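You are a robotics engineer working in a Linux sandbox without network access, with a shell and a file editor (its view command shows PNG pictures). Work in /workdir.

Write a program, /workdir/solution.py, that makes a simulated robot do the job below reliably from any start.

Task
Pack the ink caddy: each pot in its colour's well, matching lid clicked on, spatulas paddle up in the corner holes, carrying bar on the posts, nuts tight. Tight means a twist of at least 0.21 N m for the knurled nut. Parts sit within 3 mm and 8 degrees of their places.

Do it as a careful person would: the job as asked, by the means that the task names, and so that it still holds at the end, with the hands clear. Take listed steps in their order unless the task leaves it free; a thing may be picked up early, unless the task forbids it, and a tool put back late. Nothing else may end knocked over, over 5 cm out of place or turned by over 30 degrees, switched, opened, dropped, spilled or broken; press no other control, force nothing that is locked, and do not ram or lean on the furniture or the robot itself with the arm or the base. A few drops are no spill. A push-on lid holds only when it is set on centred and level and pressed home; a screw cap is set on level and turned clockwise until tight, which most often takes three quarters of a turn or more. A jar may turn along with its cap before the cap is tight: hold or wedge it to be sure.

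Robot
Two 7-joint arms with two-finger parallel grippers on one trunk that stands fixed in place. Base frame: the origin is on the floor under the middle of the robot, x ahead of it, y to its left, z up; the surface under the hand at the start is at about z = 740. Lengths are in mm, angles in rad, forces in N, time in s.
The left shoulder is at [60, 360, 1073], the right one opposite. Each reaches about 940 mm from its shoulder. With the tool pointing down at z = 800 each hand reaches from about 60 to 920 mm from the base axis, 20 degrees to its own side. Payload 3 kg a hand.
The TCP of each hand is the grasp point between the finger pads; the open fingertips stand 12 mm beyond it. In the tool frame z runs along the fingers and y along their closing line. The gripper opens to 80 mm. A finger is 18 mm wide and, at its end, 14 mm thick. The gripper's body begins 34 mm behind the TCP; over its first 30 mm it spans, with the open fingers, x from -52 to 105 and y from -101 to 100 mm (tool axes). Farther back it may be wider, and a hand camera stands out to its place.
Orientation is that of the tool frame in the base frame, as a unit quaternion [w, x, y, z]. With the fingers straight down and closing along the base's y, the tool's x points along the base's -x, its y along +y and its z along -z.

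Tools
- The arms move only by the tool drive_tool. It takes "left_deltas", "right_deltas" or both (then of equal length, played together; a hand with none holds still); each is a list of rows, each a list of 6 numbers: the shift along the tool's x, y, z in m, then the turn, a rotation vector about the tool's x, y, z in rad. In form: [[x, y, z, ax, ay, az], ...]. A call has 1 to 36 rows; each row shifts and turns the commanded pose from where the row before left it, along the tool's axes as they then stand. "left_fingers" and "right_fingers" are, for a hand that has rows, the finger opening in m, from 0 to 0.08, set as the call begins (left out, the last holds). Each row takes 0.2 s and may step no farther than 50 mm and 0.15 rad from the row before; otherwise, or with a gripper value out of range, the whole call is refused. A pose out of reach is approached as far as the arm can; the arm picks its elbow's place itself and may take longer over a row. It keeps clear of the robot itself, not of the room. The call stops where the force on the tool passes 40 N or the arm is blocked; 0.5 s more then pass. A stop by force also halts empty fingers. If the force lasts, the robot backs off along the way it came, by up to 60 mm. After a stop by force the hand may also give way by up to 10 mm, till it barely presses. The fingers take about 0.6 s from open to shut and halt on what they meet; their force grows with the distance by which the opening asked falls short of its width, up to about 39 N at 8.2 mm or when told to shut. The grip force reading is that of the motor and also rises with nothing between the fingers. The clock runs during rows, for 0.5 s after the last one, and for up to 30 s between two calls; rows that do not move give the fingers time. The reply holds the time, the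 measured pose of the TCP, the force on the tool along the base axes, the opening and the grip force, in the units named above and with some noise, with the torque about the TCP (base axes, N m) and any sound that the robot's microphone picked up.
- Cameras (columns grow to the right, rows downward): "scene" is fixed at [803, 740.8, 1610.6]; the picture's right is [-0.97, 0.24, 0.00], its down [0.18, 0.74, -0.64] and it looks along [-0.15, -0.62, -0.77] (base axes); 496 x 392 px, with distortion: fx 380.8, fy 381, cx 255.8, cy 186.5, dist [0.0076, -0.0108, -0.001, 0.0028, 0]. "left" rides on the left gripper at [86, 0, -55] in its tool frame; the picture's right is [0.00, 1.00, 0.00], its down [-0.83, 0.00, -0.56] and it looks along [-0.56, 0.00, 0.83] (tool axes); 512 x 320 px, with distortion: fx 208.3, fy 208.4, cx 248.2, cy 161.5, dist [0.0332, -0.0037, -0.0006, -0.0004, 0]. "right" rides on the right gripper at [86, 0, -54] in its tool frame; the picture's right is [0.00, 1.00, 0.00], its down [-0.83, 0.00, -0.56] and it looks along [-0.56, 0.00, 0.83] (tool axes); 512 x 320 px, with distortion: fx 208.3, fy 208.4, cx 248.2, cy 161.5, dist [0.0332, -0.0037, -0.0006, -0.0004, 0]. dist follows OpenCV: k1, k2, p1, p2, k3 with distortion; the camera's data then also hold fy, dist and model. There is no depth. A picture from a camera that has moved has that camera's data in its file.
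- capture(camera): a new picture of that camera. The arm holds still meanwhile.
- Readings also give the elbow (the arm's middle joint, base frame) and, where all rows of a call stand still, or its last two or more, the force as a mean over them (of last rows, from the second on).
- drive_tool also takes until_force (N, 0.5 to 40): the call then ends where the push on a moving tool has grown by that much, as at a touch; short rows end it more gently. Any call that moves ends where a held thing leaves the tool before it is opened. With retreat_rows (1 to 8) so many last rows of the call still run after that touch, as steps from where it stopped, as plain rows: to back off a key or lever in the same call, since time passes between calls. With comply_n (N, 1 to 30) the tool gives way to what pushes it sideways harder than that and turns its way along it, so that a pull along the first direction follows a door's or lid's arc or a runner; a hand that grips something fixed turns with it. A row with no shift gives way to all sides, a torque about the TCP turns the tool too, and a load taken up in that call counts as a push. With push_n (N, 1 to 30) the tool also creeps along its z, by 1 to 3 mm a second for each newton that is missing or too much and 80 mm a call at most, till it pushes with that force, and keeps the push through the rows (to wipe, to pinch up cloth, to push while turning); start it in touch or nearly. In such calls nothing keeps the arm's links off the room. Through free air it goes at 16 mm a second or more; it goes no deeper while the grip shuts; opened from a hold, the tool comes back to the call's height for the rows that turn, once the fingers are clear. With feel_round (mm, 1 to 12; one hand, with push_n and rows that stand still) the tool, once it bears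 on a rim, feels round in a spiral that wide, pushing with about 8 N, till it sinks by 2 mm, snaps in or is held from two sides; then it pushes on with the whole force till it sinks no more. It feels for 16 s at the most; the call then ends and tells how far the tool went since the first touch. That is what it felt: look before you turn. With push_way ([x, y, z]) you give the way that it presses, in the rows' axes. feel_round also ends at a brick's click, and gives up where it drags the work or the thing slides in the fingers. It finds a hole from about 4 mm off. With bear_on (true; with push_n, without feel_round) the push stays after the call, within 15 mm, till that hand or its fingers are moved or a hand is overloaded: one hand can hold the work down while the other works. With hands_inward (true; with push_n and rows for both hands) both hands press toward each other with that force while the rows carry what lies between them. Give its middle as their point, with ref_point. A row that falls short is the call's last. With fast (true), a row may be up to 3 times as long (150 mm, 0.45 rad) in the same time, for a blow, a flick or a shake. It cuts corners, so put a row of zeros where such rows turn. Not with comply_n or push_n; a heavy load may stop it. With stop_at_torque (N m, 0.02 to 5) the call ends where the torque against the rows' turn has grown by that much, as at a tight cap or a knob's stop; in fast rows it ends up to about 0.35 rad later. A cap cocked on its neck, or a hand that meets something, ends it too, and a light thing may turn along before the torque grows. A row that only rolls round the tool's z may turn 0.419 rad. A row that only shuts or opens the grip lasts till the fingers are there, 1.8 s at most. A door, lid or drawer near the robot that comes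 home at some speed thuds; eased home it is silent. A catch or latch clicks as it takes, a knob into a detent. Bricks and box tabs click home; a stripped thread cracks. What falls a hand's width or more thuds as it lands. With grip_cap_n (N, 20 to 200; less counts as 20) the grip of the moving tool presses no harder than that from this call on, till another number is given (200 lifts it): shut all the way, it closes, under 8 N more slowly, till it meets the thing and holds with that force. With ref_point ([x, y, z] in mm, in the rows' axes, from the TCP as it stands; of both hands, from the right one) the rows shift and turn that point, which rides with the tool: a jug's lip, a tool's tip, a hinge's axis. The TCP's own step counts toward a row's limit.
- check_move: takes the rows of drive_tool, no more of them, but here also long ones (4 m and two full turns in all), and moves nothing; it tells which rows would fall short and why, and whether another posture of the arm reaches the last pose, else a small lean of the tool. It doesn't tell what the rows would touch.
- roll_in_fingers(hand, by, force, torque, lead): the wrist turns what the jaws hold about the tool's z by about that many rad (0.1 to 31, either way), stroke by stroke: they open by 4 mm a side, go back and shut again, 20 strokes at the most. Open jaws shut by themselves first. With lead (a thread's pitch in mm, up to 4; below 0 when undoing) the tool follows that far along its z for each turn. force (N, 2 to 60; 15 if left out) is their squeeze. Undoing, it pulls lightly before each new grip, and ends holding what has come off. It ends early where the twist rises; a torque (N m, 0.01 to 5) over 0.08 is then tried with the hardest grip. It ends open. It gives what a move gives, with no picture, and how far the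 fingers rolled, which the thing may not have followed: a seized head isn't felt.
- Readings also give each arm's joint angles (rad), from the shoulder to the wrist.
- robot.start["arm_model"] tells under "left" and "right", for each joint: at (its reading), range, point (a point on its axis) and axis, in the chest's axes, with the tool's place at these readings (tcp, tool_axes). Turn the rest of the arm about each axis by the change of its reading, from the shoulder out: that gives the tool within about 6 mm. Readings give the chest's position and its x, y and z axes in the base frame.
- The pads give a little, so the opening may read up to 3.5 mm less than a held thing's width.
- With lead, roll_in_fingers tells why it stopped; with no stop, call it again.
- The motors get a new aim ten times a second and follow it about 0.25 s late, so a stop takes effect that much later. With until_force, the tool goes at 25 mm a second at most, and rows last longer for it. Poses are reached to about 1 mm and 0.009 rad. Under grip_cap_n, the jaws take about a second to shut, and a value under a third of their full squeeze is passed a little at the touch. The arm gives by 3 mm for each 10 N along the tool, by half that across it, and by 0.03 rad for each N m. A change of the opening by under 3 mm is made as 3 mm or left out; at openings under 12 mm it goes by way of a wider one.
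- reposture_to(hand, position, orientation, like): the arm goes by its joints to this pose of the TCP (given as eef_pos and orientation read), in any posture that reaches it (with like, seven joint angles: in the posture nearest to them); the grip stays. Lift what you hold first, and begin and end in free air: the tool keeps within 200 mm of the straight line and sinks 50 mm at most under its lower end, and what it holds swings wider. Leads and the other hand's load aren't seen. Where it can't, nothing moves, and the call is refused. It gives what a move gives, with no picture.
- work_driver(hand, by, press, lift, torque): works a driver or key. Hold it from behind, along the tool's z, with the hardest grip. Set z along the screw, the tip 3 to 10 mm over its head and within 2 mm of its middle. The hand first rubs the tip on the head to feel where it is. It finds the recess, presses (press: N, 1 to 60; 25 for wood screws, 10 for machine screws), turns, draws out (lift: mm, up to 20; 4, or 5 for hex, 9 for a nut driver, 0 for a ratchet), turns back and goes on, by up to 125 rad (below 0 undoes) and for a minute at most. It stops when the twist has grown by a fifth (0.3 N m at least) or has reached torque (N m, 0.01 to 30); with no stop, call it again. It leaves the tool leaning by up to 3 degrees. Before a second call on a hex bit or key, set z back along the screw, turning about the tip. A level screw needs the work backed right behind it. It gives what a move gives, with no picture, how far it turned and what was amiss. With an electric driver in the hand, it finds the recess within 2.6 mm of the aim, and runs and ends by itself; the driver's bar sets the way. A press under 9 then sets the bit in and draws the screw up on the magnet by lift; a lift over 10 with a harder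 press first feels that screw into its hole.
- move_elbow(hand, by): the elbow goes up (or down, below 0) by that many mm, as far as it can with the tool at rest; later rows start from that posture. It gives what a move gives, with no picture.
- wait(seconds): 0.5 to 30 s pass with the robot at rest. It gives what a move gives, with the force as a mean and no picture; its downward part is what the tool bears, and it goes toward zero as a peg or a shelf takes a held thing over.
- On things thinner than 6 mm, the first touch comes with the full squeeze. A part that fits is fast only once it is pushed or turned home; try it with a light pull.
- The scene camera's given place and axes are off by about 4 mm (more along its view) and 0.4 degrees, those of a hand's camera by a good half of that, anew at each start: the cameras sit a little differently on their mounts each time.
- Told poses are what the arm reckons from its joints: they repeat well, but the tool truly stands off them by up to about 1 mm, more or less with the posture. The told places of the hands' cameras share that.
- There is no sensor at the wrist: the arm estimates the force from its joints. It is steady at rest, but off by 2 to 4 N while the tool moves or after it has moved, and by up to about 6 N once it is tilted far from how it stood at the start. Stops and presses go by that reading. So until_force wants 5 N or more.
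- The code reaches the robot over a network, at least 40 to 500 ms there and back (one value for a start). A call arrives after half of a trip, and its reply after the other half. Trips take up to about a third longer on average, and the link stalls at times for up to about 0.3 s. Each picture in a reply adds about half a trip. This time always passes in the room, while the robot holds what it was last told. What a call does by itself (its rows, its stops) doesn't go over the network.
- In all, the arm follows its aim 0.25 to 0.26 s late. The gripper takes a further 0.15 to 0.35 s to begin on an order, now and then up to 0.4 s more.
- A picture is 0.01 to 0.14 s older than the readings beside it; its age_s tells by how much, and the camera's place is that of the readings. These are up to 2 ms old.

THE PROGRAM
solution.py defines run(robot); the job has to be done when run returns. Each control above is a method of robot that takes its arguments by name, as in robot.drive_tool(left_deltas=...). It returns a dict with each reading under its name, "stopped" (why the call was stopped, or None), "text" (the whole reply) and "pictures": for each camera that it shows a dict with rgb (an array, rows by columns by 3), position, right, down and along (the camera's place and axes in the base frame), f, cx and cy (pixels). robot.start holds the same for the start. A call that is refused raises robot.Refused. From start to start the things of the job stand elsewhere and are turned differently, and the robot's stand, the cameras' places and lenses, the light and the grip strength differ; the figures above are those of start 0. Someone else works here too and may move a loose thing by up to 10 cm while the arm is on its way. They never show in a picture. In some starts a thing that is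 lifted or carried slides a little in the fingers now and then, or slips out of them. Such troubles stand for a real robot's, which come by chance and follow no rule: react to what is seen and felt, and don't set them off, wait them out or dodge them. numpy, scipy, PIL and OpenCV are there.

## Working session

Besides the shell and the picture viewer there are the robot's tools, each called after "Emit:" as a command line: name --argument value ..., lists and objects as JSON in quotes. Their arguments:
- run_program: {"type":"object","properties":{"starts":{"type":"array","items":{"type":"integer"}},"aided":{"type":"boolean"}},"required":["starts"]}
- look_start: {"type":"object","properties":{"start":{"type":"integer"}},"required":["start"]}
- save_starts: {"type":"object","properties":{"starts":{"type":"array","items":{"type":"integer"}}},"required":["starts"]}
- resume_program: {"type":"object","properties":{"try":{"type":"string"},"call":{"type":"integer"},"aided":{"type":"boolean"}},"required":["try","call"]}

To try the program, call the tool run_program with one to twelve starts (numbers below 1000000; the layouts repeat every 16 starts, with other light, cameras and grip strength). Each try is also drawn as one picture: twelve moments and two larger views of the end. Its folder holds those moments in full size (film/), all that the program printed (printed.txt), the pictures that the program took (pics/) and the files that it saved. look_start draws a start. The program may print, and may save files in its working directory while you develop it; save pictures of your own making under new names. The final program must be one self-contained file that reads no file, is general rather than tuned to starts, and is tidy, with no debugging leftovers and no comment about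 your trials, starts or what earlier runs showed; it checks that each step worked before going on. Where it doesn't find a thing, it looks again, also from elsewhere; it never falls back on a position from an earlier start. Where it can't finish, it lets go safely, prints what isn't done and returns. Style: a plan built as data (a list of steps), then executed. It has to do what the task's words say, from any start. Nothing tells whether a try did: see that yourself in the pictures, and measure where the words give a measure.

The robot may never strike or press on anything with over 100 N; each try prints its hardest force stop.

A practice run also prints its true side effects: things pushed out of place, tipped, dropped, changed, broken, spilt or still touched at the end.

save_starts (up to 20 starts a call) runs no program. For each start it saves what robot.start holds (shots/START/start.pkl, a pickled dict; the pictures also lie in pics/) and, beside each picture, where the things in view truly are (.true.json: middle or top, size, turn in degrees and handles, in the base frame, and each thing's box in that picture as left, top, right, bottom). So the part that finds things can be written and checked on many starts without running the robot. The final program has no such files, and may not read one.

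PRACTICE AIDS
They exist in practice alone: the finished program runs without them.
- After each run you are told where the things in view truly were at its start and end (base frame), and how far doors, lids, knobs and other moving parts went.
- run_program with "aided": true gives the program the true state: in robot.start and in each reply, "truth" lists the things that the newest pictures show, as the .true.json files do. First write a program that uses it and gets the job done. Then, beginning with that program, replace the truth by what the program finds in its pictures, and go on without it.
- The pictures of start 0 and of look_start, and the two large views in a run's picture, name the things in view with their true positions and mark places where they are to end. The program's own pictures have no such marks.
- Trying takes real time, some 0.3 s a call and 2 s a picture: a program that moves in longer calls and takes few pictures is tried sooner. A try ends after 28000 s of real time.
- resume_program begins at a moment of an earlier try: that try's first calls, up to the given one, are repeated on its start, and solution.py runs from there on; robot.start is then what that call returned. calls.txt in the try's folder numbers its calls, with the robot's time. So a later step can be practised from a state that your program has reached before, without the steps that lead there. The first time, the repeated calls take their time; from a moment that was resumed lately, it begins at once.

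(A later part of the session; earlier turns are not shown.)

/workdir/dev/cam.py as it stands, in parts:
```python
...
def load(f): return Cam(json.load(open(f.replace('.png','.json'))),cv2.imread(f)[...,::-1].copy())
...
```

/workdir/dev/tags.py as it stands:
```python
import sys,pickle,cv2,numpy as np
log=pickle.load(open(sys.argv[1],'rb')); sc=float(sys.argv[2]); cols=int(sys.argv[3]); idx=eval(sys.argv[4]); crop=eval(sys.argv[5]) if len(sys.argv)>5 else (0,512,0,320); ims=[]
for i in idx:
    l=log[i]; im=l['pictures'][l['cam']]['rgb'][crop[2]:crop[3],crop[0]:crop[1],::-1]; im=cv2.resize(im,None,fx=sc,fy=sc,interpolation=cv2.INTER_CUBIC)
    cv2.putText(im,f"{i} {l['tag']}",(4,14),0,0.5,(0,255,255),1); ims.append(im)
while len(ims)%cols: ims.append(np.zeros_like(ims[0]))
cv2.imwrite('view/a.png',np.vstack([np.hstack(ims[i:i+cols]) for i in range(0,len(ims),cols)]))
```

```bash
cd /workdir; python3 - <<'E'
import json,glob,pickle
import numpy as np
for s in range(16):
    fs=sorted(glob.glob(f'shots/{s}/pics/*.true.json'))
    d={}
    for f in fs:
        j=json.load(open(f))
        for t in j['things']:
            d[(t['name'],tuple(t['centre']))]=t
    bar=[k[1] for k in d if 'bar' in k[0]][0]; cx,cy=bar[0]-132,bar[1]
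    print(s,(cx,cy), ' | '.join(f"{k[0].replace(' ink','')[:10]} {k[1][0]:.0f},{k[1][1]:.0f},{k[1][2]:.0f}"+(f" t{v['tilt']}" if v['tilt'] else '')+(f" y{v['yaw']:.0f}" if 'spat' in k[0] or 'bar' in k[0] else '') for k,v in sorted(d.items())))
st=pickle.load(open('shots/0/start.pkl','rb')); print(st.keys()); print(st['arm_model']); print(st['text'])
E
```

```text
0 (751.0, 110.0) black pot 721,335,777 | black lid 721,-203,758 | blue pot 756,405,777 | blue lid 594,-125,758 | carrying b 883,110,765 y-90 | green pot 874,408,777 | green lid 721,-115,758 | pink pot 616,424,777 | pot spatul 666,-290,810 y-90 | pot spatul 666,505,810 y-90 | pot spatul 741,-290,810 y-90 | pot spatul 741,505,810 y-90 | red pot 811,335,777 | red lid 631,-203,758 | yellow pot 631,335,777 | yellow lid 866,-203,758
1 (701.0, 110.0) black pot 648,314,777 | black lid 671,-203,758 | blue pot 826,401,777 | blue lid 581,-115,758 | carrying b 833,110,765 y-90 | green pot 741,416,777 | green lid 671,-115,758 | pink pot 584,409,777 | pot spatul 616,-290,810 y-90 | pot spatul 616,505,810 y-90 | pot spatul 691,-290,810 y-90 | pot spatul 691,505,810 y-90 | red pot 557,210,777 | red lid 558,-197,758 | yellow pot 581,335,777 | yellow lid 761,-203,758
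2 (751.0, 60.0) black pot 721,285,777 | black lid 721,-253,758 | blue pot 699,360,777 | blue lid 649,-171,758 | carrying b 883,60,765 y-90 | green pot 811,370,777 | green lid 721,-165,758 | pink pot 594,293,777 | pot spatul 666,-340,810 y-90 | pot spatul 666,455,810 y-90 | pot spatul 741,-340,810 y-90 | pot spatul 741,455,810 y-90 | red pot 811,285,777 | red lid 631,-253,758 | yellow pot 603,226,777 | yellow lid 861,-259,758
3 (651.0, 110.0) black pot 621,335,777 | black lid 604,-217,758 | blue pot 543,311,777 | blue lid 484,-110,758 | carrying b 783,110,765 y-90 | green pot 730,434,777 | green lid 621,-115,758 | pink pot 556,405,777 | pot spatul 566,-290,810 y-90 | pot spatul 566,505,810 y-90 | pot spatul 641,-290,810 y-90 | pot spatul 641,505,810 y-90 | red pot 711,335,777 | red lid 501,-210,758 | yellow pot 506,244,777 | yellow lid 706,-187,758
4 (751.0, 110.0) black pot 727,344,777 | black lid 721,-203,758 | blue pot 721,420,777 | blue lid 631,-115,758 | carrying b 883,110,765 y-90 | green pot 837,408,777 | green lid 721,-115,758 | pink pot 581,417,777 | pot spatul 666,-290,810 y-90 | pot spatul 666,505,810 y-90 | pot spatul 741,-290,810 y-90 | pot spatul 741,505,810 y-90 | red pot 811,335,777 | red lid 631,-203,758 | yellow pot 631,335,777 | yellow lid 867,-218,758
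5 (651.0, 110.0) black pot 621,335,777 | black lid 621,-203,758 | blue pot 621,420,777 | blue lid 531,-115,758 | carrying b 783,110,765 y-90 | green pot 779,353,777 | green lid 621,-115,758 | pink pot 516,242,777 | pot spatul 566,-290,810 y-90 | pot spatul 566,505,810 y-90 | pot spatul 641,-290,810 y-90 | pot spatul 641,505,810 y-90 | red pot 712,439,777 | red lid 531,-203,758 | yellow pot 553,345,777 | yellow lid 754,-206,758
6 (651.0, 10.0) black pot 621,235,777 | black lid 595,-304,758 | blue pot 510,135,777 | blue lid 500,-197,758 | carrying b 783,10,765 y-90 | green pot 614,322,777 | green lid 621,-215,758 | pink pot 531,320,777 | pot spatul 566,-390,810 y-90 | pot spatul 566,405,810 y-90 | pot spatul 641,-390,810 y-90 | pot spatul 641,405,810 y-90 | red pot 698,273,777 | red lid 501,-303,758 | yellow pot 531,235,777 | yellow lid 711,-303,758
7 (651.0, 10.0) black pot 779,258,777 | black lid 604,-284,758 | blue pot 736,332,777 | blue lid 487,-193,758 | carrying b 783,10,765 y-90 | green pot 615,235,777 | green lid 581,-201,758 | pink pot 639,320,777 | pot spatul 566,-390,810 y-90 | pot spatul 566,405,810 y-90 | pot spatul 641,-390,810 y-90 | pot spatul 641,405,810 y-90 | red pot 691,239,777 | red lid 522,-277,758 | yellow pot 490,230,777 | yellow lid 719,-305,758
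8 (651.0, 60.0) black pot 621,285,777 | black lid 621,-253,758 | blue pot 621,370,777 | blue lid 531,-165,758 | carrying b 783,60,765 y-90 | green pot 518,302,777 | green lid 621,-165,758 | pink pot 554,374,777 | pot spatul 566,-340,810 y-90 | pot spatul 566,455,810 y-90 | pot spatul 641,-340,810 y-90 | pot spatul 641,455,810 y-90 | red pot 771,305,777 | red lid 531,-253,758 | yellow pot 503,210,777 | yellow lid 711,-253,758
9 (701.0, 10.0) black pot 671,235,777 | black lid 671,-303,758 | blue pot 671,320,777 | blue lid 534,-169,758 | carrying b 833,10,765 y-90 | green pot 774,319,777 | green lid 671,-215,758 | pink pot 553,332,777 | pot spatul 616,-390,810 y-90 | pot spatul 616,405,810 y-90 | pot spatul 691,-390,810 y-90 | pot spatul 691,405,810 y-90 | red pot 747,243,777 | red lid 532,-258,758 | yellow pot 568,223,777 | yellow lid 825,-307,758
10 (751.0, 160.0) black pot 703,400,777 | black lid 721,-153,758 | blue pot 721,470,777 | blue lid 606,-43,758 | carrying b 883,160,765 y-90 | green pot 811,470,777 | green lid 721,-65,758 | pink pot 594,474,777 | pot spatul 666,-240,810 y-90 | pot spatul 666,555,810 y-90 | pot spatul 741,-240,810 y-90 | pot spatul 741,555,810 y-90 | red pot 868,402,777 | red lid 615,-143,758 | yellow pot 607,327,777 | yellow lid 811,-153,758
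11 (701.0, 110.0) black pot 671,335,777 | black lid 661,-213,758 | blue pot 693,406,777 | blue lid 557,-93,758 | carrying b 833,110,765 y-90 | green pot 778,433,777 | green lid 671,-115,758 | pink pot 549,406,777 | pot spatul 616,-290,810 y-90 | pot spatul 616,505,810 y-90 | pot spatul 691,-290,810 y-90 | pot spatul 691,505,810 y-90 | red pot 801,351,777 | red lid 581,-203,758 | yellow pot 572,284,777 | yellow lid 804,-216,758
12 (651.0, 110.0) black pot 617,364,777 | black lid 621,-203,758 | blue pot 728,413,777 | blue lid 531,-115,758 | carrying b 783,110,765 y-90 | green pot 499,246,777 | green lid 621,-115,758 | pink pot 531,420,777 | pot spatul 566,-290,810 y-90 | pot spatul 566,505,810 y-90 | pot spatul 641,-290,810 y-90 | pot spatul 641,505,810 y-90 | red pot 721,333,777 | red lid 484,-199,758 | yellow pot 506,325,777 | yellow lid 711,-203,758
13 (701.0, 60.0) black pot 671,285,777 | black lid 671,-253,758 | blue pot 685,388,777 | blue lid 547,-173,758 | carrying b 833,60,765 y-90 | green pot 803,375,777 | green lid 671,-165,758 | pink pot 537,206,777 | pot spatul 616,-340,810 y-90 | pot spatul 616,455,810 y-90 | pot spatul 691,-340,810 y-90 | pot spatul 691,455,810 y-90 | red pot 751,289,777 | red lid 554,-260,758 | yellow pot 568,349,777 | yellow lid 761,-253,758
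14 (701.0, 160.0) black pot 649,398,777 | black lid 671,-153,758 | blue pot 671,470,777 | blue lid 559,-27,758 | carrying b 833,160,765 y-90 | green pot 744,485,777 | green lid 671,-65,758 | pink pot 543,443,777 | pot spatul 616,-240,810 y-90 | pot spatul 616,555,810 y-90 | pot spatul 691,-240,810 y-90 | pot spatul 691,555,810 y-90 | red pot 761,385,777 | red lid 531,-132,758 | yellow pot 549,319,777 | yellow lid 765,-165,758
15 (651.0, 60.0) black pot 580,292,777 | black lid 608,-251,758 | blue pot 653,362,777 | blue lid 748,-265,758 | carrying b 783,60,765 y-90 | green pot 759,366,777 | green lid 578,-152,758 | pink pot 531,370,777 | pot spatul 566,-340,810 y-90 | pot spatul 566,455,810 y-90 | pot spatul 641,-340,810 y-90 | pot spatul 641,455,810 y-90 | red pot 481,163,777 | red lid 531,-253,758 | yellow pot 481,280,777 | yellow lid 691,-166,758
dict_keys(['stopped', 'text', 't', 'left_eef_pos', 'left_orientation', 'left_contact_force', 'left_moment', 'left_opening', 'left_gripper_force', 'left_joint angles', 'left_elbow', 'right_eef_pos', 'right_orientation', 'right_contact_force', 'right_moment', 'right_opening', 'right_gripper_force', 'right_joint angles', 'right_elbow', 'chest position', 'chest axes', 'pictures', 'arm_model'])
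{'left': {'at': [0.08901, -0.23073, 0.08657, 2.25741, 0.02199, 1.11561, 0.16389], 'range': [[-2.86234, 2.86234], [-1.72788, 1.72788], [-2.86234, 2.86234], [0.10472, 3.03687], [-2.86234, 2.86234], [-0.57596, 3.12414], [-3.64774, 2.07694]], 'point': [[60.0, 360.0, 0.0], [60.0, 360.0, 0.0], [-12.0, 366.4, 307.6], [67.1, 352.2, 326.4], [442.7, 288.4, 231.1], [442.7, 288.4, 231.1], [529.4, 274.1, 124.0]], 'axis': [[0.0, 0.0, -1.0], [0.0888, 0.996, 0.0], [0.2278, -0.0203, -0.9735], [0.1723, 0.9848, 0.0198], [-0.8856, 0.1461, 0.4409], [0.1628, 0.9867, 0.0], [0.0014, -0.0002, 1.0]], 'slides': [False, False, False, False, False, False, False], 'tcp': [529.2, 274.1, 24.0], 'tool_axes': [[-1.0, -0.0003, 0.0014], [-0.0003, 1.0, 0.0002], [-0.0014, 0.0002, -1.0]]}, 'right': {'at': [0.12514, 0.19007, 0.08535, 1.84185, -0.01745, 1.1102, 0.21625], 'range': [[-2.86234, 2.86234], [-1.72788, 1.72788], [-2.86234, 2.86234], [0.10472, 3.03687], [-2.86234, 2.86234], [-0.57596, 3.12414], [-3.64774, 2.07694]], 'point': [[60.0, -360.0, 0.0], [60.0, -360.0, 0.0], [119.3, -352.5, 310.3], [198.5, -335.5, 294.8], [570.5, -255.0, 198.0], [570.5, -255.0, 198.0], [656.5, -236.0, 91.1]], 'axis': [[0.0, 0.0, 1.0], [-0.1248, 0.9922, 0.0], [0.1875, 0.0236, 0.982], [-0.2075, 0.9781, 0.0161], [0.8749, 0.1929, -0.4443], [-0.2151, 0.9766, 0.0005], [0.0001, 0.0005, -1.0]], 'slides': [False, False, False, False, False, False, False], 'tcp': [656.5, -235.9, -8.9], 'tool_axes': [[-1.0, -0.0005, -0.0001], [-0.0005, 1.0, 0.0005], [0.0001, 0.0005, -1.0]]}}
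t: 0.0
left_eef_pos: [529.0, 274.3, 1096.9]
left_orientation: [-0.001, 0.0, 1.0, 0.0]
left_contact_force: [0.0, 0.0, 0.0]
left_moment: [0.0, 0.0, 0.0]
left_opening: 80.0
left_gripper_force: 0.1
left_joint angles: [0.089, -0.23, 0.087, 2.257, 0.023, 1.115, 0.164]
left_elbow: [66.9, 352.0, 1399.0]
right_eef_pos: [656.4, -235.7, 1064.2]
right_orientation: [0.0, -0.001, 1.0, 0.0]
right_contact_force: [0.0, 0.0, 0.0]
right_moment: [0.0, 0.0, 0.0]
right_opening: 80.0
right_gripper_force: 0.0
right_joint angles: [0.126, 0.19, 0.086, 1.841, -0.017, 1.11, 0.216]
right_elbow: [199.1, -335.1, 1368.0]
chest position: [-0.1, -0.0, 1073.0]
chest axes: [[1.0, 0.0004, 0.0], [-0.0004, 1.0, 0.0], [0.0, 0.0, 1.0]]
```

```bash
cd /workdir; python3 - <<'E'
import pickle
for r in ('003_start0','004_start6','005_start6','006_start6'):
    try: log=pickle.load(open(f'runs/{r}/log.pkl','rb'))
    except Exception as e: print(r,e); continue
    print(r,[(i,l.get('cam'),l.get('tag')) for i,l in enumerate(log)])
E
python3 dev/tags.py runs/004_start6/log.pkl 1.0 3 "[0,1,2,3,4,5,6,7,8]"
```

```text
003_start0 [(0, None, None), (1, None, None), (2, None, None), (3, None, None), (4, None, None), (5, None, None), (6, None, None), (7, None, None), (8, None, None), (9, None, None), (10, None, None), (11, None, None)]
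004_start6 [(0, 'scene', ''), (1, 'left', 'cal'), (2, 'left', 'cal'), (3, 'left', 'cal'), (4, 'left', 'cal'), (5, 'left', 'cal'), (6, 'left', 'cal'), (7, 'left', 'cal'), (8, 'left', 'cal'), (9, 'left', 'cal'), (10, 'left', 'cal'), (11, 'left', 'cal'), (12, 'left', 'cal'), (13, 'left', 'cal'), (14, 'left', 'cal'), (15, 'left', 'cal'), (16, 'left', 'cal'), (17, 'left', 'cal'), (18, 'left', 'cal'), (19, 'left', 'fing'), (20, 'left', 'fing'), (21, 'left', 'fing'), (22, 'left', 'fing'), (23, 'left', 'fing'), (24, 'left', 'fing'), (25, 'right', 'cal'), (26, 'right', 'cal'), (27, 'right', 'cal'), (28, 'right', 'cal'), (29, 'right', 'cal'), (30, 'right', 'cal'), (31, 'right', 'cal'), (32, 'right', 'cal'), (33, 'right', 'cal'), (34, 'right', 'cal'), (35, 'right', 'cal'), (36, 'right', 'cal'), (37, 'right', 'cal'), (38, 'right', 'cal'), (39, 'right', 'cal'), (40, 'right', 'cal'), (41, 'right', 'cal'), (42, 'right', 'cal'), (43, 'right', 'fing'), (44, 'right', 'fing'), (45, 'right', 'fing'), (46, 'right', 'fing'), (47, 'right', 'fing'), (48, 'right', 'fing'), (49, 'right', 'hand'), (50, 'right', 'hand'), (51, 'right', 'hand'), (52, 'right', 'hand')]
005_start6 [(0, 'left', 'prepot'), (1, 'left', 'atpot'), (2, 'left', 'grip'), (3, 'left', 'held'), (4, 'left', 'over'), (5, 'left', 'in'), (6, 'left', 'done'), (7, 'right', 'prelid'), (8, 'right', 'atlid'), (9, 'right', 'grip'), (10, 'right', 'held'), (11, 'right', 'over'), (12, 'right', 'in'), (13, 'right', 'done'), (14, 'right', 'prespat'), (15, 'right', 'atspat'), (16, 'right', 'grip'), (17, 'right', 'held'), (18, 'right', 'over'), (19, 'right', 'in'), (20, 'right', 'done'), (21, 'right', 'prespat'), (22, 'right', 'atspat'), (23, 'right', 'grip'), (24, 'right', 'held'), (25, 'right', 'over'), (26, 'right', 'in'), (27, 'right', 'done'),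 (28, 'left', 'prebar')]
006_start6 [(0, 'left', 'pressed'), (1, 'left', 'prebar'), (2, 'left', 'at'), (3, 'left', 'grip'), (4, 'left', 'lift'), (5, 'scene', ''), (6, 'left', 'over'), (7, 'left', 'open'), (8, 'left', 'left'), (9, 'left', 'pre'), (10, 'left', 'grip'), (11, 'left', 'held'), (12, 'left', 'over'), (13, 'scene', ''), (14, 'left', 'on'), (15, 'left', 'done'), (16, 'left', 'prenut'), (17, 'left', 'grip'), (18, 'left', 'held'), (19, 'left', 'over'), (20, 'left', 'on'), (21, 'left', 'rolled'), (22, 'left', 'rolled'), (23, 'left', 'rolled'), (24, 'left', 'rolled')]Traceback (most recent call last):
  File "/workdir/dev/tags.py", line 7, in <module>
    cv2.imwrite('view/a.png',np.vstack([np.hstack(ims[i:i+cols]) for i in range(0,len(ims),cols)]))
                             ~~~~~~~~~^^^^^^^^^^^^^^^^^^^^^^^^^^^^^^^^^^^^^^^^^^^^^^^^^^^^^^^^^^^^
    return _nx.concatenate(arrs, 0, dtype=dtype, casting=casting)
           ~~~~~~~~~~~~~~~^^^^^^^^^^^^^^^^^^^^^^^^^^^^^^^^^^^^^^^
ValueError: all the input array dimensions except for the concatenation axis must match exactly, but along dimension 1, the array at index 0 has size 1520 and the array at index 1 has size 1536
```

View /workdir/view/a.png

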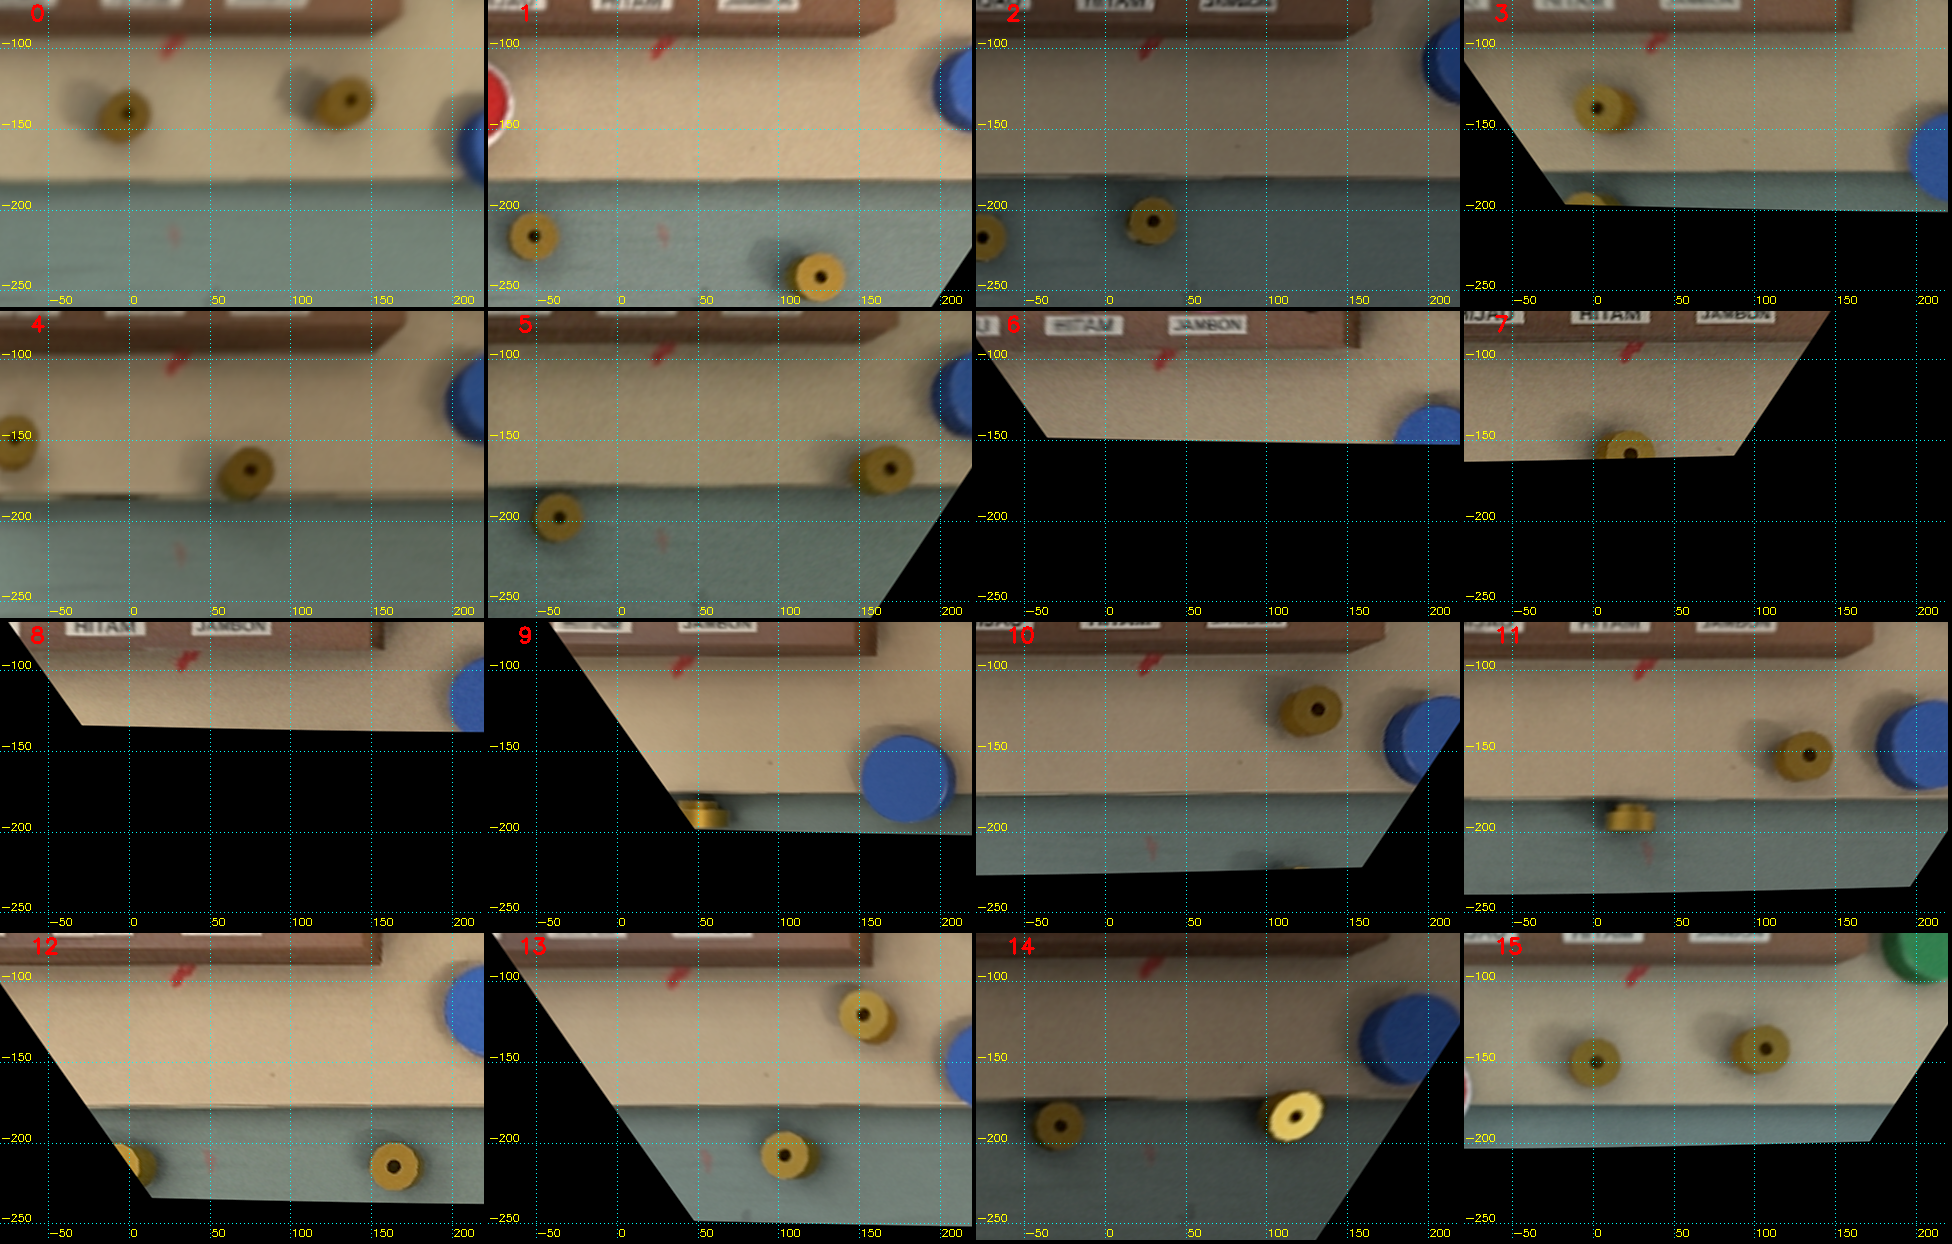

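```bash
cd /workdir; python3 dev/tags.py runs/005_start6/log.pkl 0.9 4 "[0,1,3,4,7,8,10,11,14,15,17,18,21,22,24,25]"; cp view/a.png view/b.png;  python3 dev/tags.py runs/006_start6/log.pkl 0.9 4 "[1,2,4,6,9,10,11,12,14,15,16,17,18,19,20,24]"
```

```text
(no output)
```

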